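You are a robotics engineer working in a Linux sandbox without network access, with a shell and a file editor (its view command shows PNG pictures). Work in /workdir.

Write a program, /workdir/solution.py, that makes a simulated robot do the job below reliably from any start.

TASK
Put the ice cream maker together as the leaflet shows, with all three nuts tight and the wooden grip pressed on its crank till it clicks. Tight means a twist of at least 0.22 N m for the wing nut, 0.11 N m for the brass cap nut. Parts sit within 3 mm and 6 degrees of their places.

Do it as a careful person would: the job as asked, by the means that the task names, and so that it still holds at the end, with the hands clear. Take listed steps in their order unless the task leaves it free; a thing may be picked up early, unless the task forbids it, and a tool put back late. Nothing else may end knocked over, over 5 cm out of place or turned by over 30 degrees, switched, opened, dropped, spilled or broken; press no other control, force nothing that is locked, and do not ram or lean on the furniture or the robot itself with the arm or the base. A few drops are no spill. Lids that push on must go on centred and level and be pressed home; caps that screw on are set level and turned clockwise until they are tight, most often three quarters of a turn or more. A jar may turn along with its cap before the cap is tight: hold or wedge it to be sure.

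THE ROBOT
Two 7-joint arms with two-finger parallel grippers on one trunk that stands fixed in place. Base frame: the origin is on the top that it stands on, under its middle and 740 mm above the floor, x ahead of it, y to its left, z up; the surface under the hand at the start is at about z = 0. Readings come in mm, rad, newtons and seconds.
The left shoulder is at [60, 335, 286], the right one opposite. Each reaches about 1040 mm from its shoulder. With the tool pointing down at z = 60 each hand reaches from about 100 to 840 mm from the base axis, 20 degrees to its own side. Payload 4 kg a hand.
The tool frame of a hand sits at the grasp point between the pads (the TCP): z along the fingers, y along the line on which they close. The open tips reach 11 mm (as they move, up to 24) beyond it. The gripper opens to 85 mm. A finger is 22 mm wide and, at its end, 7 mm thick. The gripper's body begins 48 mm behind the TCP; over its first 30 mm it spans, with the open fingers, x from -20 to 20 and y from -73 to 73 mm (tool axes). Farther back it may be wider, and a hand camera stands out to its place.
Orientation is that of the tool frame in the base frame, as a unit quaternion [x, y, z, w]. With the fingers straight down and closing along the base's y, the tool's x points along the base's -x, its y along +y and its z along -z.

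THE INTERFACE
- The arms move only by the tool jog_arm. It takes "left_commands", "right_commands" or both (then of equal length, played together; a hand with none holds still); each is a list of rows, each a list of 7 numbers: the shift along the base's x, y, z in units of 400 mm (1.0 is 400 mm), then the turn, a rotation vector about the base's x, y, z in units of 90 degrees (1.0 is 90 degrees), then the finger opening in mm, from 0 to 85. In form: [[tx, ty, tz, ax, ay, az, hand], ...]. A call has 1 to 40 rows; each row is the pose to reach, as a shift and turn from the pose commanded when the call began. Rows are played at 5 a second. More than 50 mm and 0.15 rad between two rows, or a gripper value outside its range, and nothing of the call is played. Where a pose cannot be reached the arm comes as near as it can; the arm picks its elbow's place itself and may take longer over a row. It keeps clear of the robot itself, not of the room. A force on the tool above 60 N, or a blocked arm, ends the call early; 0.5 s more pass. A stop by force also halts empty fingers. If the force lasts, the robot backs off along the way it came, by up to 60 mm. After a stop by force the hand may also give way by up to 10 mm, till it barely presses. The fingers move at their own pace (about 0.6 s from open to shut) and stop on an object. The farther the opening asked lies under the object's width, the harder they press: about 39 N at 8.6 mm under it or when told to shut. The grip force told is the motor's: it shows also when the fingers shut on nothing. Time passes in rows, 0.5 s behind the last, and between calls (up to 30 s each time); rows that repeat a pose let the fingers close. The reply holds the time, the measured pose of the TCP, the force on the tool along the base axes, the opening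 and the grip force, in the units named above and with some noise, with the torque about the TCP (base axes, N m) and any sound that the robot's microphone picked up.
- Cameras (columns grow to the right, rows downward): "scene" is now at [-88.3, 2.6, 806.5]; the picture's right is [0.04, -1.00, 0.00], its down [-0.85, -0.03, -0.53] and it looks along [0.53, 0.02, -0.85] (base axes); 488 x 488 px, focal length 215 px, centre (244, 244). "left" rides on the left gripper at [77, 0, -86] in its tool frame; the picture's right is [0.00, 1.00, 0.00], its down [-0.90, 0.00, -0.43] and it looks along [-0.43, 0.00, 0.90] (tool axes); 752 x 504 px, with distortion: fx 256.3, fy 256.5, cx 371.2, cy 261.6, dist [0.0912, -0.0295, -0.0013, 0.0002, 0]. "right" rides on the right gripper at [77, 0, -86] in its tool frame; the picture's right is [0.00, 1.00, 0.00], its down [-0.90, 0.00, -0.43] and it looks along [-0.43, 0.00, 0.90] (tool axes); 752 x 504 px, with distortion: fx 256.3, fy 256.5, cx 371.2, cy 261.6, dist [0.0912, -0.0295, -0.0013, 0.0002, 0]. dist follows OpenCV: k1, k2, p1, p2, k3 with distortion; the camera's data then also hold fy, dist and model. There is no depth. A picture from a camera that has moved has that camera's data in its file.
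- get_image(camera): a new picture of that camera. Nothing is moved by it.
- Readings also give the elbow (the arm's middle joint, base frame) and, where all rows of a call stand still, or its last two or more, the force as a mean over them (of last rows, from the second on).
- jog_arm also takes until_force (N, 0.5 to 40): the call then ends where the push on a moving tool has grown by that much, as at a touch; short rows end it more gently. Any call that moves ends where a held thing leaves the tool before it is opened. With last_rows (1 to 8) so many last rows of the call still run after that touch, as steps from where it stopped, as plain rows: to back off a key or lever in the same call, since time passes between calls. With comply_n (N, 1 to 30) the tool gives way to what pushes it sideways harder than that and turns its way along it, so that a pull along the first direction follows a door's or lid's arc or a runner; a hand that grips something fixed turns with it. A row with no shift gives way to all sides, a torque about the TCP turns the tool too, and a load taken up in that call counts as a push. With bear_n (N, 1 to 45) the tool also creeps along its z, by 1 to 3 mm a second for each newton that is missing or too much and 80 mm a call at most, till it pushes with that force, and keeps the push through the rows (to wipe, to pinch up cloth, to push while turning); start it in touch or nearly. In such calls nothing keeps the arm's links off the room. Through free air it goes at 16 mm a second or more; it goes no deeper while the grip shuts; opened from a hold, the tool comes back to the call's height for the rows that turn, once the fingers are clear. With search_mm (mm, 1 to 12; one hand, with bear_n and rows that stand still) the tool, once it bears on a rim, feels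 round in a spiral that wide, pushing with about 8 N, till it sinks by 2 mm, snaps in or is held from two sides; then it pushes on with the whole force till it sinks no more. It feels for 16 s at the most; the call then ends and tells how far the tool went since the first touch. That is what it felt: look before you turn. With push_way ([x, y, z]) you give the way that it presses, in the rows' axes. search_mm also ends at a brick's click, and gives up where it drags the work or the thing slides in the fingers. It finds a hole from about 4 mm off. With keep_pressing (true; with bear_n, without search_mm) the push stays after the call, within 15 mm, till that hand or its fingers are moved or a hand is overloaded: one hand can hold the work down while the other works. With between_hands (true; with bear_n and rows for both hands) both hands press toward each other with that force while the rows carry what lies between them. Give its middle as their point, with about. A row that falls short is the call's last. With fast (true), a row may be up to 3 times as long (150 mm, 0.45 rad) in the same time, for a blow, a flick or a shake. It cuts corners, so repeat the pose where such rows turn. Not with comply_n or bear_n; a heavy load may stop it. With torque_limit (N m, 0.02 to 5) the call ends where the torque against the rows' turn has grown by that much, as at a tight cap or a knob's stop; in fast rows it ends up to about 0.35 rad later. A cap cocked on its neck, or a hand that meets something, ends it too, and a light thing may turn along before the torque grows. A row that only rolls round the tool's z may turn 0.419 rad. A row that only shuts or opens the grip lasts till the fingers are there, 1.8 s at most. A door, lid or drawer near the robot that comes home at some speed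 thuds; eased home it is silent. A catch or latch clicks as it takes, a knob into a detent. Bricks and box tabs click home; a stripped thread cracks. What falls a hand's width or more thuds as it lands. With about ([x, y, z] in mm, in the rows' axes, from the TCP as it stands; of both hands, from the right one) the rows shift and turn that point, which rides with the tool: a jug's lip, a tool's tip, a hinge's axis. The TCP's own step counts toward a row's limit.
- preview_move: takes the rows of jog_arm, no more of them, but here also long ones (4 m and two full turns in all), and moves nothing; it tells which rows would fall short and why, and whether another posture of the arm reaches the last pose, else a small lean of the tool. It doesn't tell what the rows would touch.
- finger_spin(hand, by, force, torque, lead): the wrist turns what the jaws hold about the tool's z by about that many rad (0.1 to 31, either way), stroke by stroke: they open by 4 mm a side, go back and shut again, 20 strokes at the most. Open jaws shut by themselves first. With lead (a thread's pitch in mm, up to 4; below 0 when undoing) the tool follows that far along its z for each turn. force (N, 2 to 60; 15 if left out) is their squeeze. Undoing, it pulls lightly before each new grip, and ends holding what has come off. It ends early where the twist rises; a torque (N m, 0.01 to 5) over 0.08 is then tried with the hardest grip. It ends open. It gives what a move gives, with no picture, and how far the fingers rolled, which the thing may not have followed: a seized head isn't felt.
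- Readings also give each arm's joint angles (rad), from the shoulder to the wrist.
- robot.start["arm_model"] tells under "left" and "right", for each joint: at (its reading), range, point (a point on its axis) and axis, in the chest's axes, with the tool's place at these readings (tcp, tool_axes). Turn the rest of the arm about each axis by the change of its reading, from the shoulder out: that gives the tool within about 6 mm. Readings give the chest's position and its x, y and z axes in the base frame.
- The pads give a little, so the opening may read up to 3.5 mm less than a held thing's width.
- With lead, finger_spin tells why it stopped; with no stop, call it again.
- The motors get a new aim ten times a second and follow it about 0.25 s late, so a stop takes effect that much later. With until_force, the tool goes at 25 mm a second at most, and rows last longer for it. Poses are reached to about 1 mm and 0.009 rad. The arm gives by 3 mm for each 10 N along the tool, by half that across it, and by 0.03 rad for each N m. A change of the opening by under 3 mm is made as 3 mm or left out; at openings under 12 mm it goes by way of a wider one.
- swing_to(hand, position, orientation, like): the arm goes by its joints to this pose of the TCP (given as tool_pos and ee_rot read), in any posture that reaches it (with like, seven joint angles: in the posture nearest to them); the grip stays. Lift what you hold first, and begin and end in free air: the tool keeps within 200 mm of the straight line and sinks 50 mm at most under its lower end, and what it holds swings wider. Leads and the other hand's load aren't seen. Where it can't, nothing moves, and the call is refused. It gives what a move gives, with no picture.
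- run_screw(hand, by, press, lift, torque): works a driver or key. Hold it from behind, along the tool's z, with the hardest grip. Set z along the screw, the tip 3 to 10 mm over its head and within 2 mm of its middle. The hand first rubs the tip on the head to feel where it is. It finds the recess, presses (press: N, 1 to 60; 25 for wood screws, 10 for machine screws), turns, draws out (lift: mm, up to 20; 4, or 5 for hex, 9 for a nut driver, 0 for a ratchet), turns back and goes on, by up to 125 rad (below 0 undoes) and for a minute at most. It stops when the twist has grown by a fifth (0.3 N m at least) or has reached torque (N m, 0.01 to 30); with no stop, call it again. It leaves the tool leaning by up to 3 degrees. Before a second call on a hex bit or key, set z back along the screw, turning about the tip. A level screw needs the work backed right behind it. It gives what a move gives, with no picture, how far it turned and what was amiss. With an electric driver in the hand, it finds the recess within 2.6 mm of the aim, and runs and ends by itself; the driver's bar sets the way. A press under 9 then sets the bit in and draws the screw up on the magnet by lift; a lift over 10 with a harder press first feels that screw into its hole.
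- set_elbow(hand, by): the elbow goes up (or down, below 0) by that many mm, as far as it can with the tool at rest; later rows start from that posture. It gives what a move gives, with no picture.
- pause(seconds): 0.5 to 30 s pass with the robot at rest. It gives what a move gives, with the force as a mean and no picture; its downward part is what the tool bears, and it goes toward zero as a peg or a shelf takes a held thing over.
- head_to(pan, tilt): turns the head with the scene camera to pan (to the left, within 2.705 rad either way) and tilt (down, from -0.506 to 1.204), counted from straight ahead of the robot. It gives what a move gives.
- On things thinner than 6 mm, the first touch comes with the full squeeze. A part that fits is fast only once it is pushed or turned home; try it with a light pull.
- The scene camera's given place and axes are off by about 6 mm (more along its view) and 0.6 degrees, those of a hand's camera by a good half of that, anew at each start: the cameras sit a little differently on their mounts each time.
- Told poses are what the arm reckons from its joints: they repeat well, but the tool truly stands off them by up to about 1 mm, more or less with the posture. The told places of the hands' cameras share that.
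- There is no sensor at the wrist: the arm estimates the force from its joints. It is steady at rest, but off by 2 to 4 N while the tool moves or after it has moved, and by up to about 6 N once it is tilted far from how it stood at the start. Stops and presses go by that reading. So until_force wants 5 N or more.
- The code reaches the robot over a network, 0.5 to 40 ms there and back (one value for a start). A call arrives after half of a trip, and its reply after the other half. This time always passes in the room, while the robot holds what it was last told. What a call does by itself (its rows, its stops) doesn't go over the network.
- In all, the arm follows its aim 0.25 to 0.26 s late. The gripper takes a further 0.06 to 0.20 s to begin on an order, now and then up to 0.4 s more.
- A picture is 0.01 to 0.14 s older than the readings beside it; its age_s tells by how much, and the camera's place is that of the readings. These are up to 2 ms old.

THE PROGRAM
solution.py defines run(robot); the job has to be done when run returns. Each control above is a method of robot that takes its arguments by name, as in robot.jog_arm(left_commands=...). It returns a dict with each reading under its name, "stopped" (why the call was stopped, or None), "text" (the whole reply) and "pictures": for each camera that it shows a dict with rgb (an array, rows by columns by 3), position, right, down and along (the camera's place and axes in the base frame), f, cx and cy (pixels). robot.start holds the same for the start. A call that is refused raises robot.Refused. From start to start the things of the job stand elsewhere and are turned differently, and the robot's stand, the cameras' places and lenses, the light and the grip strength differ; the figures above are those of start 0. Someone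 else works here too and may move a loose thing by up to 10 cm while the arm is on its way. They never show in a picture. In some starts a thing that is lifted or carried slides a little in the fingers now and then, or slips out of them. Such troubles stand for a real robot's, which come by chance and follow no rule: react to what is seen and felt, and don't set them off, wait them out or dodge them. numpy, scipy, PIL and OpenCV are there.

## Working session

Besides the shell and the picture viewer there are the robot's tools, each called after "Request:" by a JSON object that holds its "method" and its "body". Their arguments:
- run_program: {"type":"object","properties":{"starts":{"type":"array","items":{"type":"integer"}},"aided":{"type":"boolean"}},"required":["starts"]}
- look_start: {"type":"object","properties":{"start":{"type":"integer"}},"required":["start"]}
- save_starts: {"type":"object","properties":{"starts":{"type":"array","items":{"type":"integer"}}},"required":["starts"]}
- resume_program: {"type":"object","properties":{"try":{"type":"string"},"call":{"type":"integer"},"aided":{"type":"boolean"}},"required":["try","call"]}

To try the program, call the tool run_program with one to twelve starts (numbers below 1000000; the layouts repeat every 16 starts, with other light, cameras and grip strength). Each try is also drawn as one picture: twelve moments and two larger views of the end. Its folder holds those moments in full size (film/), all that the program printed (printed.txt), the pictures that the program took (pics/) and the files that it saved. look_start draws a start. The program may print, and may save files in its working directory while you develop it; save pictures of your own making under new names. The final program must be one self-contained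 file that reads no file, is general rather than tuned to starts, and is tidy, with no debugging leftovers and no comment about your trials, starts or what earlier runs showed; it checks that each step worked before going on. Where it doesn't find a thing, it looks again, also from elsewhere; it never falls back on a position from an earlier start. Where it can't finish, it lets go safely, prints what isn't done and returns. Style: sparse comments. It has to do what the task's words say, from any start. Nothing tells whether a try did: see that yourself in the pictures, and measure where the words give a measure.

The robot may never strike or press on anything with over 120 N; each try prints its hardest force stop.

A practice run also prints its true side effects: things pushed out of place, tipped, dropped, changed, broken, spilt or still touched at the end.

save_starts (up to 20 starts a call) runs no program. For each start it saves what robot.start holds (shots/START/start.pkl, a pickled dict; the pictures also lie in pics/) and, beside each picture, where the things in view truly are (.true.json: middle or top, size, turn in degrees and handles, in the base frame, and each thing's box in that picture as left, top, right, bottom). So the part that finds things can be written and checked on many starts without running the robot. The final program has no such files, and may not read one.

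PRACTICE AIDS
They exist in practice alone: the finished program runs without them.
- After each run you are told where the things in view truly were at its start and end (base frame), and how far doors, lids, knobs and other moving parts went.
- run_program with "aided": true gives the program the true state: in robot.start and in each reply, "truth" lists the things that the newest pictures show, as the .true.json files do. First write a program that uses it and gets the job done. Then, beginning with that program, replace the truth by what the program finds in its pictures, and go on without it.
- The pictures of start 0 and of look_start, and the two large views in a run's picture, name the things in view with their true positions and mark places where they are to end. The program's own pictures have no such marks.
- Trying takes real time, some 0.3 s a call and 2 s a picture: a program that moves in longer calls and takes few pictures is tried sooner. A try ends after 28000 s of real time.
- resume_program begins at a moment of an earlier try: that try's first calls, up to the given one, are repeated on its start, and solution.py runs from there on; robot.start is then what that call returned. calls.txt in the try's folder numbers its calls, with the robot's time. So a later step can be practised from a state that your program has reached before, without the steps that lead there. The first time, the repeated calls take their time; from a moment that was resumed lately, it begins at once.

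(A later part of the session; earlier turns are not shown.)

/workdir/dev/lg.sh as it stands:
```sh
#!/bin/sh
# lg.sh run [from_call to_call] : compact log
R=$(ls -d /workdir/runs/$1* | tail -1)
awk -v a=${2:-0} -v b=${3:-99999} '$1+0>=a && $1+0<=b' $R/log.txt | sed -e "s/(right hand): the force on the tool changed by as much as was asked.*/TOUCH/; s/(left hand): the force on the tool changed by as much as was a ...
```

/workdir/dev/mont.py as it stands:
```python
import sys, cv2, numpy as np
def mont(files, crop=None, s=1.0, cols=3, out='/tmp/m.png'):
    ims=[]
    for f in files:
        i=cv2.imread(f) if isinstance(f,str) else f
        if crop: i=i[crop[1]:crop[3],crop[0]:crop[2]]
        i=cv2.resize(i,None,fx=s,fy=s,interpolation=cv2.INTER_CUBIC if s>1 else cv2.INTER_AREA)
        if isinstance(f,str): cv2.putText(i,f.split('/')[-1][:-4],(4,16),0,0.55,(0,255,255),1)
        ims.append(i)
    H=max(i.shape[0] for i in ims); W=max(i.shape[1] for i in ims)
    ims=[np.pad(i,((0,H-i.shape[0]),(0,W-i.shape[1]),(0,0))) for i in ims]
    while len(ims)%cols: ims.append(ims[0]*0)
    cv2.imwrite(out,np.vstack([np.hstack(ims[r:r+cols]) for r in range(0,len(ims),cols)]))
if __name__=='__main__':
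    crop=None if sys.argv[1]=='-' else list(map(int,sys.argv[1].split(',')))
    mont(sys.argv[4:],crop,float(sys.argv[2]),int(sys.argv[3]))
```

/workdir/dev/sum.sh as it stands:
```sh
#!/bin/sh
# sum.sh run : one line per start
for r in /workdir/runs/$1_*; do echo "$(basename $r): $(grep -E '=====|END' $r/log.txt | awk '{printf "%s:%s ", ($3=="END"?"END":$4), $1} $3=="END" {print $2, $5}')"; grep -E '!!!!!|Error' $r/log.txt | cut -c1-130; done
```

```bash
cd /workdir; cat dev/harness.py dev/offline.py; dev/sum.sh 043
```

```text
# ================= dev harness
import base64, pickle, time, traceback
np.set_printoptions(precision=1, suppress=True, linewidth=220)
LOG = open('log.txt', 'w')
class Proxy:
    def __init__(s, robot): s.r, s.start, s.Refused, s.n, s.t = robot, robot.start, robot.Refused, CALL0, 0
    def __getattr__(s, name):
        def call(**kw):
            try: o = getattr(s.r, name)(**kw)
            except s.Refused as e: log('REFUSED', name, e); raise
            if name == 'swing_to' and (o['stopped'] or np.abs(np.array(kw['like']) - o[kw['hand'] + '_joint angles']).max() > 0.3): log('SWING', o[kw['hand'] + '_joint angles'], np.round(kw['like'], 2).tolist(), np.round(kw['position']))
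            s.n += 1; s.t = o.get('time', s.t)
            extra = {k: v for k, v in o.items() if not any(x in k for x in ('tool_pos', 'ee_rot', 'wrist_force', '_moment', '_width', 'grasp_force', 'joint', 'elbow', 'chest', 'head', 'truth', 'pictures', 'text', 'time', 'stopped', 'mean force', 'taken', 'stops so far'))}
            if name not in ('get_image', 'preview_move') and (extra or o['stopped'] or len(kw) > 1 and name == 'jog_arm'):
                h = kw.get('hand') or ('left' if 'left_commands' in kw else 'right')
                log('    ', name, h[0], {k: v for k, v in kw.items() if 'commands' not in k and k not in ('position', 'orientation', 'like', 'hand')}, o[h + '_tool_pos'], 'F', o[h + '_wrist_force'], 'Mz', o[h + '_moment'][2], 'w', o[h + '_width'], np.array(o[h + '_joint angles']) if name == 'finger_spin' else '', (o['stopped'] or '').replace('stopped in ', '').replace('the commanded pose now lies on the row', '')[:110], extra or '')
            return o
        return call
def log(*a):
    print('%3d %4.0fs' % (PX.n, PX.t), *a, file=LOG, flush=True)
def fmt(x):
    if isinstance(x, Thing): return x.kind.name
    if isinstance(x, Kind): return x.name
    if isinstance(x, Hand): return x.side
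    if isinstance(x, np.ndarray) and x.shape == (4, 4): return '%s z%s yaw %.1f' % (x[:3, 3], np.array2string(x[:3, 2], precision=3), heading(x[:3, 0]) / DEG)
    if isinstance(x, (float, np.floating)): return '%.2f' % x
    if isinstance(x, (list, tuple)): return '(' + ', '.join(fmt(y) for y in x) + ')' if len(x) < 3 and not any(isinstance(y, View) for y in x) else '[%d]' % len(x)
    if isinstance(x, (bool, np.bool_, int, str)) or x is None: return str(x)
    return '.'
def watch(owner, name, after=None):
    f = owner[name] if isinstance(owner, dict) else getattr(owner, name)
    def g(*a, **k):
        t = time.process_time()
        try: r = f(*a, **k)
        except Trouble as e: log(name, 'TROUBLE', e); raise
        t = time.process_time() - t
        log(name, *[fmt(x) for x in a if isinstance(x, (Thing, Kind))], '->', fmt(r), after(r, *a) or '' if after else '', '(%.1fs)' % t if t > 1.5 else '')
        return r
    if isinstance(owner, dict): owner[name] = g
    else: setattr(owner, name, g)
def snap(view, items, name):
    c = view.project(apply(items[0][1], items[0][0].middle)); half = int(np.clip(view.f[0] * norm(items[0][0].points - items[0][0].middle).max() / norm(apply(items[0][1], items[0][0].middle) - view.eye) * 1.3 + 25, 60, 300)); s = 260 / half
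    M = np.array([[s, 0, 260 - s * c[0]], [0, s, 260 - s * c[1]]]); im = cv2.warpAffine(view.rgb[..., ::-1], M, (520, 520), flags=cv2.INTER_CUBIC)
    for k, (shape, T) in enumerate(items):
        for u in view.contour(shape, T, step=max(1, 7 / s))[1] @ M[:, :2].T + M[:, 2]:
            cv2.circle(im, tuple((u * 16).astype(int).tolist()), 16, [(255, 255, 0), (255, 0, 255), (0, 255, 255)][k % 3], -1, cv2.LINE_AA, 4)
    cv2.imwrite('v%03d_%s.jpg' % (PX.n, name.replace(' ', '')), im)
    pickle.dump((view.picture, view.camera, view.tool, view.tint, [T for _, T in items], getattr(view, 'width', 85)), open('v%03d_%s.pkl' % (PX.n, name.replace(' ', '')), 'wb'))
TRUE = {'pail': 'ice cream pail', 'can': 'cream can', 'dasher': 'dasher', 'lid': 'can lid', 'frame': 'cross frame', 'crank': 'crank arm', 'cap nut': 'brass cap nut', 'grip': 'crank grip', 'wing nut': 'wing nut'}
def truth(name, cam='scene'):
    if 'truth' in PX.start:
        log('   TRUTH', name, [(t['centre'], t['yaw'], t['tilt'], t['foot_top_z']) for t in PX.get_image(camera=cam)['truth'] if t['name'] == TRUE[name]])
def save_state(job, tag):
    state = dict(things=[(t.T, t.built_in) for t in job.things], table=job.table, hands=[(h.told_mount, h.mount, h.tint, h.opening, None if h.held is None else job.things.index(h.held), h.hold, getattr(h, 'pinch', None) and tuple(h.pinch)) for h in job.hands], start={k: START[k] for k in ('arm_model', 'chest position', 'pictures')}, call=PX.n)
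    state['start']['pictures'] = {k: {a: b for a, b in v.items() if a != 'rgb'} for k, v in state['start']['pictures'].items()}
    pickle.dump(state, open('state_%s.pkl' % tag, 'wb')); log('STATE', tag, 'call', PX.n)
def make(cls, robot):
    global PX, START
    PX = Proxy(robot); START = PX.start
    if STATE is None: return cls(PX)
    state = pickle.loads(base64.b64decode(STATE)); START = PX.start = {**PX.start, **state['start']}
    for k in HANDS: START['pictures'][k]['rgb'] = np.zeros((504, 752, 3), np.uint8)
    job = cls(PX); job.table, job.calibrated = state['table'], True
    for t, x in zip(job.things, state['things']): t.T, t.built_in = x
    for h, x in zip(job.hands, state['hands']):
        h.told_mount, h.mount, h.tint, h.opening, k, h.hold, p = x; h.held = None if k is None else job.things[k]; h.release_opening = p[2] + 20 if p else 85; h.pinch = p and Pinch(*p)
    return job

def _studied(r, c, t, views):
    if t.T is not None: snap(views[-1], [(t.kind.shape, t.T)], t.kind.name); return fmt(t.T) + ' like ' + ' '.join('%.2f' % likeness(t.kind, t.T, [v], c.occluders(t)) for v in views[-3:])
watch(Cell, 'study', _studied)
watch(Cell, 'survey')
def _held(r, c, h):
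    snap(r, [(h.held.kind.shape, r.tool @ h.hold)], 'hold_' + h.held.kind.name)
    return '%s pinch at %s axis %s w %.1f sup %.2f' % (h.held.kind.name, apply(h.hold, h.pinch.point), np.array2string(h.hold[:3, 2], precision=3), h.width, support(h.held.kind.shape, r.tool @ h.hold, [r]))
watch(Carrier, 'check_hold', _held)
def _planned(p, c, t, *a, **k):
    A = t.T @ p.grasp
    return '%s cost %.1f lean %.0f/%.0f pinch %s w%.0f at %s %s' % (p.hand.side, p.cost, between(A[:3, 2], -EZ) / DEG, np.arcsin(A[2, 1]) / DEG, p.pinch.point, p.pinch.width, apply(inverse(p.grasp), p.pinch.point), 'final' if p.goals is None else fmt(p.goals[0]))
watch(Planner, 'plan', _planned)
watch(Carrier, 'pick')
def lean_of(G): return between(G[:3, 2], -EZ) / DEG
def around(T): return np.array([T @ upright(0, a) for a in np.arange(24) * 15 * DEG])
def pic(h, name, items=None):
    v = h.look()
    if items: snap(v, items, name)
    else: cv2.imwrite('v%03d_%s.jpg' % (PX.n, name), v.rgb[..., ::-1])
    return v
exec(open('/workdir/dev/lib.py').read())
TRUE = {'pail': 'ice cream pail', 'can': 'cream can', 'dasher': 'dasher', 'lid': 'can lid', 'frame': 'cross frame', 'crank': 'crank arm', 'cap nut': 'brass cap nut', 'grip': 'crank grip', 'wing nut': 'wing nut', 'board': 'ice cream parts board', 'leaflet': 'ice cream maker leaflet'}
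class Fake:
    class Refused(Exception): pass
def rundir(i): return glob.glob(f'/workdir/runs/01[45]_start{16 + i % 16}')[0]
def offline(i, cls=None, tag='examined', run=None):
    state = pickle.load(open((run or rundir(i)) + f'/state_{tag}.pkl', 'rb'))
    r = Fake(); r.start = {**pickle.load(open(f'/workdir/shots/{16 + i % 16}/start.pkl', 'rb')), **state['start']}
    job = (cls or Cell)(r); job.table, job.calibrated = state['table'], True
    for t, x in zip(job.things, state['things']): t.T, t.built_in = x
    for h, x in zip(job.hands, state['hands']):
        h.told_mount, h.mount, h.tint = x[:3]; T = h.arm.forward(h.home[None])[0][0]
        job.reply.update({h.side + '_tool_pos': T[:3, 3], h.side + '_ee_rot': Rotation.from_matrix(T[:3, :3]).as_quat(), h.side + '_joint angles': h.home})
    return job
def run_views(c, run, upto=None):
    """views of the survey, from the run's pictures"""
    out = []; scene = None
    for f in sorted(glob.glob(run + '/pics/*.png')):
        side = f[:-4].split('_')[-1]
        if f.split('/')[-1].startswith('000'): continue
        p = json.load(open(f[:-3] + 'json')); p['rgb'] = cv2.imread(f)[..., ::-1].copy()
        if side == 'scene':
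            scene = View(p, told_camera(p), robot=[(STAND, np.eye(4))] + [h.as_obstacle() for h in c.hands]); scene.tint = table_tint([scene]); break
        out.append(c.hands[side == 'right'].view_of(p))
    return out, scene
def vload(run, name):
    z = pickle.load(open(glob.glob(f'/workdir/runs/{run}/{name}*.pkl')[0], 'rb'))
    return View(z[0], z[1], z[2], z[5], (), z[3]), z[4]
043_start16: 0:0 1:37 2:73 3:118 4:210 5:248 6:411 7:576 8:617 9:687 END:763 2009s 142
156  376s !!!!! TROUBLE the lid does not go home
043_start17: 0:0 1:37 2:72 3:116 4:164 5:201 6:335 END:964 2840s 289
529 1362s !!!!! TROUBLE no way to take hold of the crank
688 1886s !!!!! TROUBLE the wing nut is not to be made out
782 2192s !!!!! TROUBLE no way to take hold of the wing nut
962 2827s !!!!! TROUBLE the wing nut is not to be made out
043_start18: 0:0 1:37 2:71 END:368 1168s 261
123  296s !!!!! TROUBLE the dasher is not in its place
205  578s !!!!! TROUBLE the dasher is not to be found
286  871s !!!!! TROUBLE the dasher is not to be found
367 1168s !!!!! TROUBLE the dasher is not to be found
043_start19: 0:0 1:37 2:71 3:117 4:160 5:197 6:353 7:520 8:560 9:632 END:711 1811s 130
043_start20: 0:0 1:39 2:73 3:191 END:332 822s 98
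116  298s !!!!! TROUBLE the dasher does not go in
214  504s !!!!! TROUBLE no way to bring the lid there
286  678s !!!!! TROUBLE the lid slipped out of the fingers
331  822s !!!!! TROUBLE no free way for the left arm
043_start26: 0:0 1:39 2:97 3:143 END:530 1354s 144
247  531s !!!!! TROUBLE the lid does not go in
341  795s !!!!! TROUBLE the lid is not to be found
448 1104s !!!!! TROUBLE the lid is not to be found
529 1354s !!!!! TROUBLE the lid is not to be found
```

```bash
cd /workdir; dev/lg.sh 043_start18 60 140; ls runs/043_start18 | tr '\n' ' ' | cut -c1-1500
```

```text
 62 173s check_hold -> . can pinch at [-0.3 0.5 14. ] axis [ 0. -0.013 -1. ] w 3.6 sup 0.92 
 62 173s find_pail -> None [383.9 -27.9 0.1] z[-0.002 0. 1. ] yaw -44.9 
 66 185s jog_arm r uf7 [431.4, -40.2, 164.6] F [-1.3, -1.5, 4.2] Mz 0.13 w 3.6 
 66 185s feed -> [383.9 -27.9 16.1] z[-0.002 0. 1. ] yaw -179.9 held at [384.2 -28.1 15.5] z[-0.001 0.002 1. ] yaw -180.0 
 70 189s locate can -> True [384.8 -27.9 16.1] z[-0.002 0. 1. ] yaw -180.0 sup 0.95 like 0.93 
 71 189s TRUTH [('pail', 382.0, -28.0, 104.0, 135.0, 0), ('can', 383.0, -28.0, 89.0, -139.0, 0)]
 71 189s STATE s1 call 71
 71 189s ===== 2 putting the dasher in
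 76 207s study dasher -> [1] [221.5 344.3 38.9] z[-0.908 0.414 -0.064] yaw -118.5 like 0.80 
 79 211s study dasher -> [2] [224. 348.4 41.7] z[-0.916 0.395 -0.076] yaw -117.7 like 0.75 0.66 
 79 211s plan dasher -> [5] left cost 4.0 lean 64/1 pinch [ 0. 0. 178.] w10 at [ 0. -0. 18.9] final 
 85 225s study dasher -> [3] [223. 345.8 39.7] z[-0.912 0.406 -0.066] yaw -118.1 like 0.76 0.72 0.79 
 87 230s jog_arm l uf8 [46.0, 425.3, 36.0] F [-1.5, -1.3, 1.0] Mz 0.35 w 29.6 
 91 234s check_hold -> . dasher pinch at [-5.1 -0. 24.4] axis [-0.219 -0.009 -0.976] w 10.1 sup 0.75 
 91 234s pick dasher -> True (2.3s)
 98 248s check_hold -> . dasher pinch at [-5.4 0.2 24.1] axis [-0.222 -0.002 -0.975] w 9.7 sup 0.41 
 98 248s find_pail -> None [381.5 -28.3 0.1] z[0. 0.001 1. ] yaw -45.1 
 98 248s locate can -> True [383.8 -28.9 16. ] z[-0. 0.001 1. ] yaw 179.8 sup 0.87 like 0.83 
103 256s jog_arm l uf7 [381.8, -18.1, 332.2] F [-0.2, 0.3, 0.1] Mz 0.07 w 9.7 
103 256s feed -> [383.8 -28.8 19.6] z[0. 0.001 1. ] yaw 52.9 held at [384.2 -28.6 131.9] z[-0.002 0. 1. ] yaw 53.2 
107 264s jog_arm l uf7 [381.5, -18.1, 237.7] F [-1.6, -0.1, 2.4] Mz 0.04 w 10.1 
107 264s feed -> [383.8 -28.8 19.6] z[0. 0.001 1. ] yaw 52.9 held at [383.4 -30.6 37.5] z[0.001 0.01 1. ] yaw 52.8 
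111 271s jog_arm l uf7 [381.3, -18.1, 217.9] F [-1.9, 0.0, 2.6] Mz 0.14 w 10.1 
111 271s feed -> [383.8 -28.8 19.6] z[0. 0.001 1. ] yaw 52.9 held at [383.9 -29.1 17.6] z[-0.003 0.003 1. ] yaw 52.8 
115 275s locate dasher -> False [383.9 -29.1 19.6] z[0. 0.001 1. ] yaw 52.9 sup 0.31 like 0.27 
120 290s find_pail -> None [381.3 -28.4 0.1] z[ 0. -0.001 1. ] yaw -45.0 
120 290s locate dasher -> False [383.6 -29.2 19.6] z[ 0. -0.001 1. ] yaw 53.0 sup 0.16 like 0.13 
123 296s find_pail -> None [381.5 -28.4 0.1] z[-0. 0.001 1. ] yaw -45.3 
123 296s locate dasher -> False [383.9 -29.2 19.6] z[-0. 0.001 1. ] yaw 52.7 sup 0.27 like 0.22 
123 296s !!!!! TROUBLE the dasher is not in its place
126 301s study pail -> [1] [381.5 -28.3 0.1] z[-0.001 0. 1. ] yaw -45.1 like 0.81 
129 317s study pail -> [2] [381.6 -28.4 0. ] yaw -45.0 like 0.81 0.78 
129 317s find_pail -> None [381.8 -28.7 0.1] z[-0. 0.001 1. ] yaw -44.9 
calls.txt film film.png log.txt pics printed.txt solution.py state_s0.pkl state_s1.pkl state_s2.pkl v033_pail.jpg v033_pail.pkl v036_pail.jpg v036_pail.pkl v041_can.jpg v041_can.pkl v046_can.jpg v046_can.pkl v050_can.jpg v050_can.pkl v056_hold_can.jpg v056_hold_can.pkl v062_hold_can.jpg v062_hold_can.pkl v062_pail.jpg v062_pail.pkl v070_loc_can.jpg v070_loc_can.pkl v076_dasher.jpg v076_dasher.pkl v079_dasher.jpg v079_dasher.pkl v085_dasher.jpg v085_dasher.pkl v091_hold_dasher.jpg v091_hold_dasher.pkl v098_hold_dasher.jpg v098_hold_dasher.pkl v098_loc_can.jpg v098_loc_can.pkl v098_pail.jpg v098_pail.pkl v115_loc_dasher.jpg v115_loc_dasher.pkl v120_loc_dasher.jpg v120_loc_dasher.pkl v120_pail.jpg v120_pail.pkl v123_loc_dasher.jpg v123_loc_dasher.pkl v123_pail.jpg v123_pail.pkl v126_pail.jpg v126_pail.pkl v129_pail.jpg v129_pail.pkl v208_pail.jpg v208_pail.pkl v211_pail.jpg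 v211_pail.pkl v289_pail.jpg v289_pail.pkl v292_pail.jpg v292_pail.pkl 
```

```bash
cd /workdir/runs/043_start18; python3 /workdir/dev/mont.py - 0.8 4 v085_dasher.jpg v091_hold_dasher.jpg v098_hold_dasher.jpg v098_loc_can.jpg v115_loc_dasher.jpg v120_loc_dasher.jpg v123_loc_dasher.jpg v126_pail.jpg
```

```text
(no output)
```

View /tmp/m.png

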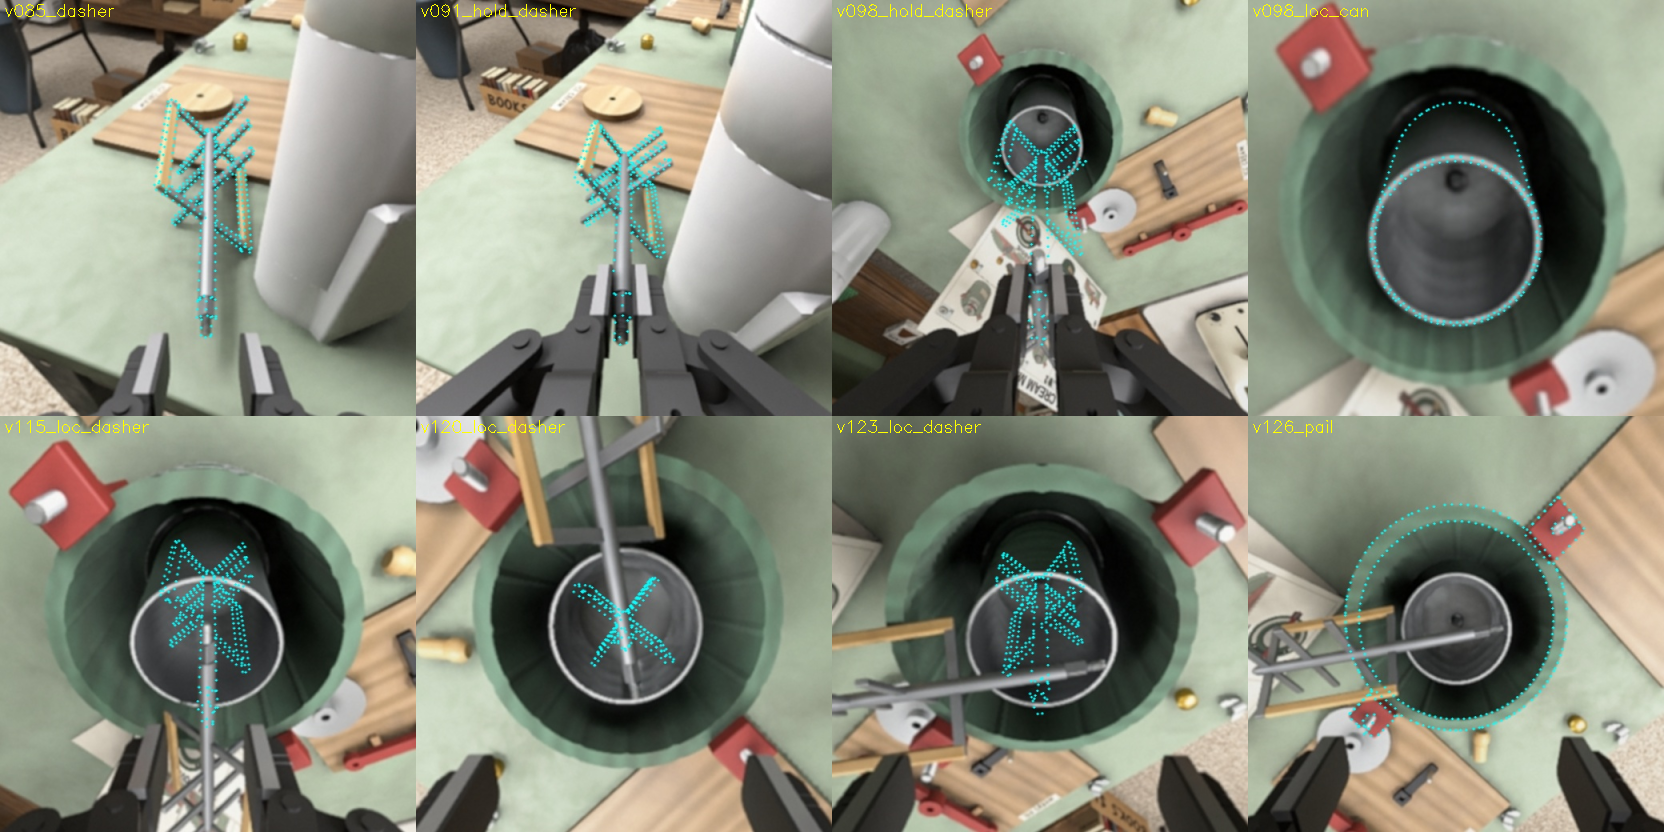

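```bash
cd /workdir/runs/043_start18; sed -n '86,104p' calls.txt | cut -c1-420; ls film; ls pics | head -80 | tr '\n' ' '
```

```text
86 227.7 s jog_arm
87 230.5 s jog_arm
88 231.8 s jog_arm
89 233.5 s jog_arm
90 234.2 s jog_arm
91 234.3 s get_image
92 237.1 s jog_arm
93 240.8 s swing_to
94 244.5 s swing_to
95 246.0 s jog_arm
96 247.0 s jog_arm
97 247.7 s jog_arm
98 247.8 s get_image
99 249.9 s jog_arm
100 251.4 s jog_arm
101 252.3 s jog_arm
102 253.3 s jog_arm
103 256.4 s jog_arm
104 257.3 s jog_arm
00_0s.png
01_76s.png
02_141s.png
03_206s.png
04_264s.png
05_404s.png
06_499s.png
07_650s.png
08_775s.png
09_996s.png
10_1158s.png
11_1189s.png
000_left.json 000_left.png 000_right.json 000_right.png 000_scene.json 000_scene.png 008_right.json 008_right.png 014_right.json 014_right.png 018_right.json 018_right.png 023_left.json 023_left.png 026_left.json 026_left.png 030_left.json 030_left.png 034_left.json 034_left.png 036_scene.json 036_scene.png 040_right.json 040_right.png 043_right.json 043_right.png 044_scene.json 044_scene.png 048_right.json 048_right.png 054_right.json 054_right.png 059_right.json 059_right.png 066_right.json 066_right.png 073_right.json 073_right.png 082_right.json 082_right.png 083_scene.json 083_scene.png 089_left.json 089_left.png 092_left.json 092_left.png 099_left.json 099_left.png 106_left.json 106_left.png 114_left.json 114_left.png 132_left.json 132_left.png 138_left.json 138_left.png 141_left.json 141_left.png 144_left.json 144_left.png 148_left.json 148_left.png 154_right.json 154_right.png 158_right.json 158_right.png 161_right.json 161_right.png 166_left.json 166_left.png 169_left.json 169_left.png 172_left.json 172_left.png 176_left.json 176_left.png 178_scene.json 178_scene.png 183_right.json 183_right.png 
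```

```bash
cd /workdir; dev/lg.sh 043_start20 73 335 | cut -c1-150
```

```text
 73 198s TRUTH [('pail', 265.0, -101.0, 104.0, -135.0, 0), ('can', 267.0, -101.0, 89.0, -113.0, 0)]
 73 198s STATE s1 call 73
 73 198s ===== 2 putting the dasher in
 79 206s study dasher -> [1] [175.1 49.2 45.3] z[-0.96 0.267 -0.082] yaw -109.4 like 0.71 
 83 217s study dasher -> [2] [173.4 49.4 44.9] z[-0.961 0.266 -0.077] yaw -109.1 like 0.66 0.76 
 83 217s plan dasher -> [5] left cost 3.9 lean 65/-6 pinch [ 0. 0. 178.] w10 at [ 0. -0. 18.9] final 
 93 246s study dasher -> [3] [173.5 49.3 43.8] z[-0.962 0.263 -0.07 ] yaw -108.6 like 0.70 0.77 0.82 
 95 251s jog_arm l uf8 [-13.7, 99.2, 38.5] F [-1.6, 1.6, 1.6] Mz -0.02 w 30.4 
 99 255s check_hold -> . dasher pinch at [-2. 0.1 22.4] axis [-0.474 -0.001 -0.88 ] w 10.0 sup 0.88 
 99 255s pick dasher -> True (2.7s)
106 284s check_hold -> . dasher pinch at [-3.4 0.1 30.5] axis [-0.305 -0.004 -0.952] w 9.6 sup 0.64 
106 284s find_pail -> None [ 263.6 -102.6 0.5] z[0.005 0.003 1. ] yaw 45.3 
106 284s locate can -> True [ 266.5 -100.3 16.5] z[0.004 0.004 1. ] yaw -89.6 sup 0.89 like 0.81 
111 293s jog_arm l uf7 [254.9, -100.2, 338.9] F [-0.7, 1.2, 0.5] Mz 0.02 w 10.0 
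111 293s feed -> [ 266.8 -100.1 20. ] z[0.005 0.003 1. ] yaw 143.3 held at [266.4 -98.5 132.9] z[ 0.005 -0. 1. ] yaw 143.4 
115 297s jog_arm l uf7 [256.5, -101.3, 330.4] F [1.5, -0.4, 1.7] Mz 0.12 w 10.0 row 5 TOUCH
116 298s feed TROUBLE the dasher does not go in
116 298s !!!!! TROUBLE the dasher does not go in
119 300s check_hold -> . dasher pinch at [ 3.8 -0.1 20.5] axis [-0.3 -0.008 -0.954] w 10.0 sup 0.69 
123 307s check_hold -> . dasher pinch at [ 3.5 -0. 20.6] axis [-0.296 -0.007 -0.955] w 10.0 sup 0.69 
127 311s check_hold -> . dasher pinch at [ 2.8 0. 23.3] axis [-0.336 -0.012 -0.942] w 10.0 sup 0.79 
133 326s check_hold -> . dasher pinch at [ 0.9 -0. 20.8] axis [-0.007 0.006 -1. ] w 9.6 sup 0.85 
137 331s jog_arm l uf6 [292.7, 129.7, 52.8] F [0.4, -2.8, -0.7] Mz -0.4 w 9.6 row 3 TOUCH
144 348s study pail -> [1] [266.3 -98.4 0.1] z[0.001 0.001 1. ] yaw 45.3 like 0.89 
147 358s study pail -> [2] [266.8 -99. 0.1] z[-0.001 0.002 1. ] yaw 45.4 like 0.89 0.79 
147 358s find_pail -> None [267.4 -99.7 0.2] z[-0. -0.002 1. ] yaw 45.3 
151 363s study dasher -> [1] [107. 81.5 40.4] z[0.971 0.235 0.038] yaw 105.8 like 0.76 
156 376s study dasher -> [2] [103.5 81.6 41.6] z[ 0.967 0.256 -0.005] yaw 104.5 like 0.66 0.82 
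156 376s plan dasher -> [5] left cost 2.0 lean 45/0 pinch [ 0. 0. 168.] w10 at [ 0. 0. 12.9] final 
163 390s study dasher -> [3] [104.2 79.4 41. ] z[0.966 0.26 0.005] yaw 105.3 like 0.60 0.77 0.74 
165 394s jog_arm l uf8 [275.6, 125.7, 50.2] F [1.0, 0.3, -1.2] Mz 0.03 w 30.4 
169 398s check_hold -> . dasher pinch at [-0.4 0.1 14.8] axis [-0.706 -0.002 -0.708] w 10.0 sup 0.87 
169 398s pick dasher -> True (2.2s)
175 410s check_hold -> . dasher pinch at [-1.6 0.2 16.6] axis [-0.668 0. -0.744] w 10.0 sup 0.89 
175 410s find_pail -> None [ 264.3 -102.5 0.2] z[0.002 0.001 1. ] yaw 45.3 
175 410s locate can -> True [ 267.1 -102.2 16.2] z[0. 0.001 1. ] yaw -89.6 sup 0.84 like 0.41 
178 419s jog_arm l uf7 [255.4, -103.7, 310.7] F [-0.8, 1.0, 0.5] Mz -0.03 w 10.0 
178 419s feed -> [ 267.1 -102.1 19.7] z[0.002 0.001 1. ] yaw 143.3 held at [ 267.2 -101.8 131.4] z[ 0.002 -0.001 1. ] yaw 143.1 
182 427s jog_arm l uf7 [256.0, -103.4, 215.9] F [-0.7, 1.2, -0.3] Mz -0.03 w 10.0 
182 427s feed -> [ 267.1 -102.1 19.7] z[0.002 0.001 1. ] yaw 143.3 held at [ 267.8 -101.8 36.6] z[0.002 0.001 1. ] yaw 143.1 
186 434s jog_arm l uf7 [255.8, -103.4, 197.0] F [0.0, 2.5, 2.6] Mz -0.1 w 10.0 
186 434s feed -> [ 267.1 -102.1 19.7] z[0.002 0.001 1. ] yaw 143.3 held at [ 267.6 -101.8 17.7] z[0.002 0.001 1. ] yaw 143.1 
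190 437s locate dasher -> True [ 263.6 -103.9 19.7] z[-0.046 0.036 0.998] yaw 143.1 sup 0.73 like 0.46 
191 437s TRUTH [('pail', 265.0, -101.0, 104.0, -135.0, 0), ('can', 266.0, -102.0, 89.0, -114.0, 0), ('dasher', 260.0, -100.0, 123.0, 143.0, 4)]
191 437s STATE s2 call 191
191 437s ===== 3 pressing the lid on
197 448s study lid -> [1] [ 482.6 -261.3 8. ] yaw -0.3 like 0.95 
202 459s study lid -> [2] [ 483. -260.9 8. ] yaw -0.3 like 0.95 0.90 
202 459s plan lid -> [5] right cost 1.1 lean 8/-0 pinch [ 0. 0. 19.] w29 at [ 0. 0. 17.6] final (3.9s)
208 495s study lid -> [3] [ 482.9 -260.9 8.1] z[ 0. -0.001 1. ] yaw -0.3 like 0.95 0.89 0.90 
210 500s jog_arm r uf8 [484.1, -259.2, 44.6] F [0.1, 2.5, -0.5] Mz -0.14 w 48.8 
214 504s check_hold -> . lid pinch at [ 0.3 0.1 15.8] axis [ 0.145 0.004 -0.989] w 28.1 sup 0.91 
214 504s pick lid -> True (1.7s)
214 504s !!!!! TROUBLE no way to bring the lid there
217 506s check_hold -> . lid pinch at [ 0.4 0.1 15.6] axis [ 0.143 0.003 -0.99 ] w 28.1 sup 0.90 
220 510s check_hold -> . lid pinch at [ 0.2 0.1 15.8] axis [ 0.142 0.006 -0.99 ] w 28.1 sup 0.90 
223 513s check_hold -> . lid pinch at [ 0.2 0. 15.8] axis [ 0.143 0.006 -0.99 ] w 28.1 sup 0.91 
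224 516s SWING [0.45, 0.183, -0.037, 1.775, 0.159, 1.122, -1.215] [0.77, -0.21, 0.0, 1.77, -0.05, 1.41, 0.28] [ 250. -125. 395.]
225 519s swing_to r {} [422.5, -186.3, 274.7] F [0.6, 0.3, -1.2] Mz -0.13 w 0.0 stopped (right hand): the held thing left the tool; the commanded pose
228 521s check_hold TROUBLE the lid slipped out of the fingers
232 529s study pail -> [1] [266.6 -98.6 0.2] z[0.002 0.001 1. ] yaw 45.3 like 0.88 
235 536s study pail -> [2] [267. -99.2 0.1] z[0. 0.001 1. ] yaw 45.5 like 0.87 0.76 
235 536s find_pail -> None [ 267.5 -100.1 0.1] z[-0.001 -0. 1. ] yaw 45.3 
260 618s survey -> [7] (4.9s)
264 629s study lid -> [1] [ 428.8 -188.3 6.6] z[-0.129 0.051 0.99 ] yaw 177.1 like 0.94 
269 641s study lid -> [2] [ 428.7 -189.3 6.4] z[-0.125 0.053 0.991] yaw 177.1 like 0.94 0.86 
269 641s plan lid -> [5] left cost 1.2 lean 9/-7 pinch [ 0. 0. 19.] w29 at [-0. 0. 17.6] final 
276 666s study lid -> [3] [ 427.1 -190. 8.1] z[-0.002 -0.001 1. ] yaw 177.0 like 0.70 0.73 0.80 
280 670s study lid -> [3] [ 426.3 -190.3 8.1] z[-0.003 -0. 1. ] yaw 177.4 like 0.71 0.79 0.78 
282 674s jog_arm l uf8 [425.5, -193.5, 44.5] F [0.0, 0.6, 0.1] Mz 0.12 w 48.8 
284 677s jog_arm l {} [425.5, -192.8, 87.2] F [-0.6, 1.4, 0.6] Mz 0.03 w 0.0 row 5 (left hand): the held thing left the tool; the commanded pose is no
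286 678s check_hold TROUBLE the lid slipped out of the fingers
286 678s pick TROUBLE the lid slipped out of the fingers
286 678s !!!!! TROUBLE the lid slipped out of the fingers
292 687s study pail -> [1] [ 265.7 -102.3 0.1] z[-0. 0.001 1. ] yaw 45.5 like 0.88 
295 698s study pail -> [2] [ 266.1 -102.1 0.2] z[0.001 0.002 1. ] yaw 45.5 like 0.86 0.83 
295 698s find_pail -> None [ 267. -101. 0.1] z[-0. -0.001 1. ] yaw 45.5 
321 786s survey -> [7] (4.7s)
325 796s study lid -> [1] [ 426.1 -186.9 6.6] z[-0.125 0.06 0.99 ] yaw -9.1 like 0.95 
330 808s study lid -> [2] [ 426.4 -187.7 6.4] z[-0.124 0.055 0.991] yaw -9.1 like 0.94 0.82 
330 808s plan lid -> [5] left cost 2.0 lean 10/-8 pinch [ 0. 0. 19.] w29 at [-0. 0. 17.6] final 
331 822s pick TROUBLE no free way for the left arm
331 822s !!!!! TROUBLE no free way for the left arm
332 822s TRUTH [('pail', 265.0, -101.0, 104.0, -135.0, 0), ('can', 266.0, -102.0, 89.0, -114.0, 0), ('dasher', 260.0, -100.0, 123.0, 143.0, 4)]
332 822s STATE s3 call 332
332 822s END cpu 98
```

```bash
cd /workdir; dev/lg.sh 043_start26 39 97 | cut -c1-150; echo; dev/lg.sh 043_start26 140 262 | cut -c1-150; echo; dev/lg.sh 043_start16 112 210 | cut -c1-150
```

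```text
 39 140s TRUTH [('pail', 311.0, -170.0, 104.0, 135.0, 0), ('can', 135.0, -48.0, 78.0, 133.0, 8)]
 39 140s STATE s0 call 39
 39 140s ===== 1 putting the can in
 43 145s study can -> [1] [138.3 -41.8 6.8] z[-0.094 -0.099 0.991] yaw -19.1 like 0.89 
 48 159s study can -> [2] [141.3 -41.2 6.8] z[-0.097 -0.095 0.991] yaw -19.1 like 0.88 0.77 
 48 159s plan can -> [5] left cost 0.1 lean 8/-0 pinch [ 42.7 -24.6 135. ] w2 at [ 0. 0. 12.8] final 
 56 184s study can -> [3] [140.6 -41.3 6.6] z[-0.092 -0.095 0.991] yaw -19.1 like 0.87 0.77 0.83 
 58 188s jog_arm l uf8 [159.4, -93.0, 169.9] F [0.2, -0.3, 2.1] Mz 0.02 w 22.4 row 6 TOUCH
 60 191s pick can -> False 
 66 210s study can -> [1] [ 94.8 -92.4 0. ] yaw -17.4 like 0.78 
 71 226s study can -> [2] [ 94.3 -92. 0.1] z[ 0.001 -0.002 1. ] yaw -17.4 like 0.78 0.79 
 71 226s plan can -> [5] left cost 0.1 lean 0/0 pinch [ 12.8 -47.6 135. ] w2 at [ 0. 0. 12.8] final 
 77 241s study can -> [3] [ 94.7 -91.9 0.1] z[ 0. -0.002 1. ] yaw -17.4 like 0.78 0.78 0.86 
 79 246s jog_arm l uf8 [92.6, -141.7, 147.7] F [0.2, -1.5, 0.7] Mz 0.08 w 21.9 
 83 250s check_hold -> . can pinch at [-0.6 -0.6 13.4] axis [-0.006 0.006 -1. ] w 2.0 sup 0.91 
 83 250s pick can -> True 
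 89 265s check_hold -> . can pinch at [-0.4 -0.8 13.4] axis [-0.004 0.005 -1. ] w 2.0 sup 0.91 
 89 265s find_pail -> None [ 309.1 -169.8 0.1] z[0.001 0. 1. ] yaw -45.0 
 92 275s jog_arm l uf7 [297.1, -122.9, 163.9] F [-0.3, -0.7, 3.8] Mz 0.13 w 2.0 
 92 275s feed -> [ 309.1 -169.7 16.1] z[0.001 0. 1. ] yaw -180.0 held at [ 309.2 -170.3 15.6] z[0. 0.002 1. ] yaw -179.9 
 96 279s locate can -> True [ 308.4 -169.8 16.1] z[0.002 0.001 1. ] yaw -179.9 sup 0.95 like 0.89 
 97 279s TRUTH [('pail', 311.0, -170.0, 104.0, 135.0, 0), ('can', 310.0, -169.0, 89.0, -31.0, 0)]
 97 279s STATE s1 call 97
 97 279s ===== 2 putting the dasher in

142 383s locate dasher -> True [ 311.7 -170.5 19.5] z[0.024 0.031 0.999] yaw 53.4 sup 0.75 like 0.52 
143 383s TRUTH [('pail', 311.0, -170.0, 104.0, 135.0, 0), ('can', 310.0, -170.0, 89.0, -31.0, 0), ('dasher', 313.0, -164.0, 123.0, -127.0, 4)]
143 383s STATE s2 call 143
143 383s ===== 3 pressing the lid on
149 394s study lid -> [1] [ 498. -294. 8.1] z[ 0.001 -0.001 1. ] yaw -0.9 like 0.94 
153 401s study lid -> [2] [ 498.1 -293.6 8.1] z[ 0. -0.002 1. ] yaw -0.9 like 0.93 0.87 
153 401s plan lid -> [5] right cost 1.1 lean 0/-0 pinch [ 0. 0. 19.] w29 at [ 0. 0. 17.6] final (4.2s)
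157 410s study lid -> [3] [ 498.1 -293.7 8.2] z[ 0.001 -0.005 1. ] yaw -0.9 like 0.93 0.87 0.90 
159 415s jog_arm r uf8 [497.1, -294.5, 45.4] F [0.4, 0.5, 0.3] Mz -0.05 w 49.1 
163 419s check_hold -> . lid pinch at [ 0.5 0.1 17.3] axis [ 0.005 0.007 -1. ] w 29.6 sup 0.90 
163 419s pick lid -> True (1.6s)
169 430s check_hold -> . lid pinch at [ 0.3 -0.1 17.5] axis [ 0.006 -0.001 -1. ] w 29.6 sup 0.91 
169 430s find_pail -> None [ 309.7 -169.2 0.1] z[0.001 0.001 1. ] yaw -45.0 
169 430s locate can -> True [ 308.4 -169.1 16.1] z[0.002 0.002 1. ] yaw 180.0 sup 0.95 like 0.84 
169 430s pin_top -> . [ 316.7 -169.4 226.6] from [ 6.8 -0.2 0. ] eye [ -5.7 -2.9 196. ] 
172 436s jog_arm r uf7 [317.2, -168.8, 255.9] F [0.0, -0.7, 1.4] Mz -0.06 w 29.6 row 10 TOUCH
175 438s check_hold -> . lid pinch at [ 0.5 -0.1 17.2] axis [ 0.016 -0.007 -1. ] w 29.6 sup 0.90 
179 444s jog_arm r uf7 [318.4, -167.9, 256.0] F [0.3, -0.7, 0.2] Mz 0.14 w 29.6 row 10 TOUCH
182 449s jog_arm r uf7 [315.4, -168.2, 255.9] F [-1.4, -1.1, 0.5] Mz 0.12 w 29.2 row 10 TOUCH
186 454s jog_arm r uf7 [317.7, -167.0, 255.7] F [0.1, -0.7, 1.6] Mz 0.09 w 29.2 row 9 TOUCH
189 456s check_hold -> . lid pinch at [ 0.6 -0.2 17.1] axis [ 0.049 -0.014 -0.999] w 29.2 sup 0.89 
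193 462s jog_arm r uf7 [316.1, -169.3, 255.4] F [0.1, -2.1, 0.4] Mz 0.02 w 27.5 row 10 TOUCH
196 466s jog_arm r uf7 [316.4, -166.1, 254.8] F [-0.6, -0.4, 1.9] Mz 0.03 w 27.5 row 11 TOUCH
199 471s jog_arm r uf7 [318.0, -168.8, 254.6] F [-0.1, -1.2, 1.6] Mz -0.03 w 27.5 row 10 TOUCH
202 473s check_hold -> . lid pinch at [ 0.5 -0.1 16.8] axis [ 0.226 -0.009 -0.974] w 27.5 sup 0.89 
205 478s jog_arm r uf7 [321.1, -165.3, 255.5] F [0.4, -0.8, 1.1] Mz 0.02 w 27.5 row 10 TOUCH
208 483s jog_arm r uf7 [321.5, -163.7, 255.4] F [-0.3, -1.1, 0.8] Mz -0.01 w 27.5 row 10 TOUCH
211 487s jog_arm r uf7 [319.6, -162.7, 255.5] F [-0.6, -0.6, 1.2] Mz 0.06 w 27.5 row 10 TOUCH
214 489s check_hold -> . lid pinch at [ 0.7 -0.2 16.9] axis [ 0.231 -0.012 -0.973] w 27.5 sup 0.87 
218 495s jog_arm r uf7 [317.4, -161.9, 255.5] F [0.5, -0.9, 0.4] Mz 0.23 w 27.5 row 10 TOUCH
221 500s jog_arm r uf7 [316.7, -163.4, 255.3] F [0.0, -1.4, 0.9] Mz 0.09 w 27.5 row 10 TOUCH
226 506s jog_arm r uf7 [316.1, -165.2, 255.4] F [0.9, -0.5, 0.8] Mz -0.07 w 27.5 row 10 TOUCH
229 508s check_hold -> . lid pinch at [ 0.8 -0.2 16.9] axis [ 0.23 -0.013 -0.973] w 27.5 sup 0.88 
232 513s jog_arm r uf7 [316.4, -166.9, 255.3] F [-0.3, -0.6, 1.2] Mz 0.08 w 27.5 row 9 TOUCH
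235 517s jog_arm r uf7 [317.8, -168.1, 255.5] F [-0.3, -0.3, 0.8] Mz 0.09 w 27.5 row 10 TOUCH
239 523s jog_arm r uf7 [319.9, -168.5, 255.5] F [0.0, -1.3, 0.9] Mz 0.06 w 27.5 row 10 TOUCH
242 524s check_hold -> . lid pinch at [ 0.8 -0.2 16.9] axis [ 0.231 -0.013 -0.973] w 27.5 sup 0.88 
246 530s jog_arm r uf7 [321.0, -167.3, 255.6] F [-0.7, -1.1, 0.4] Mz 0.13 w 27.5 row 10 TOUCH
247 531s feed TROUBLE the lid does not go in
247 531s !!!!! TROUBLE the lid does not go in
250 534s check_hold -> . lid pinch at [ 0.8 -0.2 16.9] axis [ 0.233 -0.011 -0.972] w 27.5 sup 0.88 
254 538s check_hold -> . lid pinch at [ 0.7 -0.2 16.9] axis [ 0.232 -0.011 -0.973] w 27.5 sup 0.87 
258 542s check_hold -> . lid pinch at [ 0.7 -0.2 16.8] axis [ 0.233 -0.01 -0.972] w 27.5 sup 0.87 

113 287s jog_arm l uf7 [349.0, -51.5, 194.9] F [-0.3, -1.7, 6.2] Mz -0.03 w 9.6 
113 287s feed -> [347.7 -62.8 19.6] z[ 0. -0.001 1. ] yaw -36.9 held at [347. -63.5 19.5] z[0.003 0. 1. ] yaw -36.9 
117 291s locate dasher -> True [348.3 -60. 19.6] z[ 0.024 -0.066 0.998] yaw -36.4 sup 0.72 like 0.68 
118 291s TRUTH [('pail', 346.0, -64.0, 104.0, 135.0, 0), ('can', 348.0, -64.0, 89.0, 99.0, 0), ('dasher', 351.0, -70.0, 123.0, -38.0, 4)]
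118 291s STATE s2 call 118
118 291s ===== 3 pressing the lid on
124 302s study lid -> [1] [ 511.4 -213.1 8.2] z[0.002 0.004 1. ] yaw -0.6 like 0.92 
129 316s study lid -> [2] [ 511.3 -213.8 8. ] z[0.001 0. 1. ] yaw -0.6 like 0.92 0.95 
129 316s plan lid -> [5] right cost 0.8 lean 0/0 pinch [ 0. 0. 19.] w29 at [ 0. 0. 17.6] final (4.0s)
137 340s study lid -> [3] [ 511.8 -213.9 8. ] z[0.001 0. 1. ] yaw -0.6 like 0.91 0.95 0.81 
139 345s jog_arm r uf8 [514.0, -214.0, 44.9] F [1.6, -0.4, 1.2] Mz 0.04 w 49.3 
143 349s check_hold -> . lid pinch at [-0.7 -0.3 15.6] axis [-0.003 -0.011 -1. ] w 27.5 sup 0.92 
143 349s pick lid -> True (1.5s)
149 360s check_hold -> . lid pinch at [-0.6 0.3 15.3] axis [-0.002 0.006 -1. ] w 27.5 sup 0.89 
149 360s find_pail -> None [348.6 -62.5 0. ] yaw -45.1 
149 360s locate can -> True [349.9 -62.6 16. ] z[-0. -0.002 1. ] yaw -165.1 sup 0.95 like 0.81 
149 360s pin_top -> . [356.1 -71.4 226.5] from [ 7.5 -9. 0. ] eye [ -8.2 9.4 190.4] 
152 369s jog_arm r uf7 [355.3, -70.8, 232.5] F [3.8, 0.7, 0.1] Mz 0.05 w 27.5 
152 369s feed -> [356.1 -71.4 153. ] yaw 104.9 held at [355.9 -71.4 198.2] z[-0.002 0.001 1. ] yaw 105.0 
155 374s jog_arm r uf7 [349.4, -61.7, 189.8] F [1.7, -0.5, -0.1] Mz 0.12 w 27.5 row 11 TOUCH
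155 374s feed -> [349.9 -62.8 153. ] yaw 104.9 held at [349.8 -62.3 155.5] z[0.003 0.002 1. ] yaw 104.4 
156 376s jog_arm r {'bear_n': 18} [349.5, -61.4, 189.7] F [-1.6, -3.6, 16.9] Mz 0.09 w 27.5 
156 376s !!!!! TROUBLE the lid does not go home
159 378s check_hold -> . lid pinch at [-0.4 0.3 15. ] axis [ 0.001 0.007 -1. ] w 27.5 sup 0.89 
164 388s check_hold -> . lid pinch at [-0.9 -0. 15.3] axis [-0.006 0.003 -1. ] w 27.5 sup 0.92 
166 392s jog_arm r uf6 [712.3, -404.9, 37.2] F [2.6, -0.5, 4.1] Mz -0.02 w 27.5 
172 406s study pail -> [1] [347.7 -63.2 0.2] z[-0.002 -0. 1. ] yaw -45.0 like 0.91 
175 418s study pail -> [2] [348.3 -63.3 0.2] z[ 0. -0.003 1. ] yaw -45.0 like 0.89 0.86 
175 418s find_pail -> None [348.8 -63.6 0.1] z[-0. -0.001 1. ] yaw -45.2 
178 423s study lid -> [1] [ 711. -405.6 0.1] z[ 0.002 -0.001 1. ] yaw 0.3 like 0.95 
181 432s study lid -> [2] [ 712.6 -405.4 0.1] z[-0.002 0.001 1. ] yaw 0.3 like 0.94 0.92 
181 432s plan lid -> [5] right cost 1.0 lean 0/-0 pinch [ 0. 0. 19.] w29 at [ 0. 0. 17.6] final (4.5s)
185 447s study lid -> [3] [ 712. -405.6 0.1] z[-0.001 -0.001 1. ] yaw 0.3 like 0.95 0.93 0.93 
187 452s jog_arm r uf8 [712.0, -406.6, 36.2] F [1.2, 0.0, 1.0] Mz 0.06 w 49.3 
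191 456s check_hold -> . lid pinch at [-1.6 -0.1 14.9] axis [-0.001 0. -1. ] w 29.4 sup 0.93 
191 456s pick lid -> True 
197 466s check_hold -> . lid pinch at [-1.3 0.3 14.6] axis [ 0.002 0.008 -1. ] w 29.4 sup 0.90 
197 466s find_pail -> None [348.4 -62.4 0. ] yaw -45.1 
197 466s locate can -> True [349.7 -62.5 16. ] z[-0. -0.002 1. ] yaw -165.0 sup 0.95 like 0.85 
197 466s pin_top -> . [349.1 -62.3 226.5] from [0.8 0. 0. ] eye [ 0.7 -0.7 190.8] 
200 475s jog_arm r uf7 [348.7, -60.8, 231.6] F [1.7, -1.3, 1.5] Mz -0.02 w 29.4 
200 475s feed -> [349.1 -62.3 153. ] yaw 134.9 held at [349.5 -62. 198. ] z[-0.003 0.001 1. ] yaw 135.0 
204 481s jog_arm r uf7 [349.0, -61.2, 188.8] F [2.0, 0.2, 6.4] Mz 0.08 w 29.4 
204 481s feed -> [349.7 -62.6 153. ] yaw 134.9 held at [349.6 -62.3 155.2] z[0.004 0. 1. ] yaw 135.0 
205 484s jog_arm r {'bear_n': 18} [349.1, -61.0, 188.5] F [-0.4, -1.9, 16.9] Mz 0.05 w 29.4 
209 488s locate lid -> True [350.2 -62.3 153. ] yaw 134.8 sup 0.93 like 0.92 
210 488s TRUTH [('pail', 346.0, -64.0, 104.0, 135.0, 0), ('can', 348.0, -64.0, 89.0, 99.0, 0), ('dasher', 348.0, -63.0, 123.0, -38.0, 0), ('lid', 349.
210 488s STATE s3 call 210
210 488s ===== 4 putting the frame on
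```

```bash
cd /workdir/runs; python3 /workdir/dev/mont.py - 1.0 3 043_start16/v143_hold_lid.jpg 043_start16/v149_hold_lid.jpg 043_start26/v169_hold_lid.jpg 043_start26/v169_pin.jpg 043_start16/v149_pin.jpg 043_start26/v142_loc_dasher.jpg
```

```text
(no output)
```

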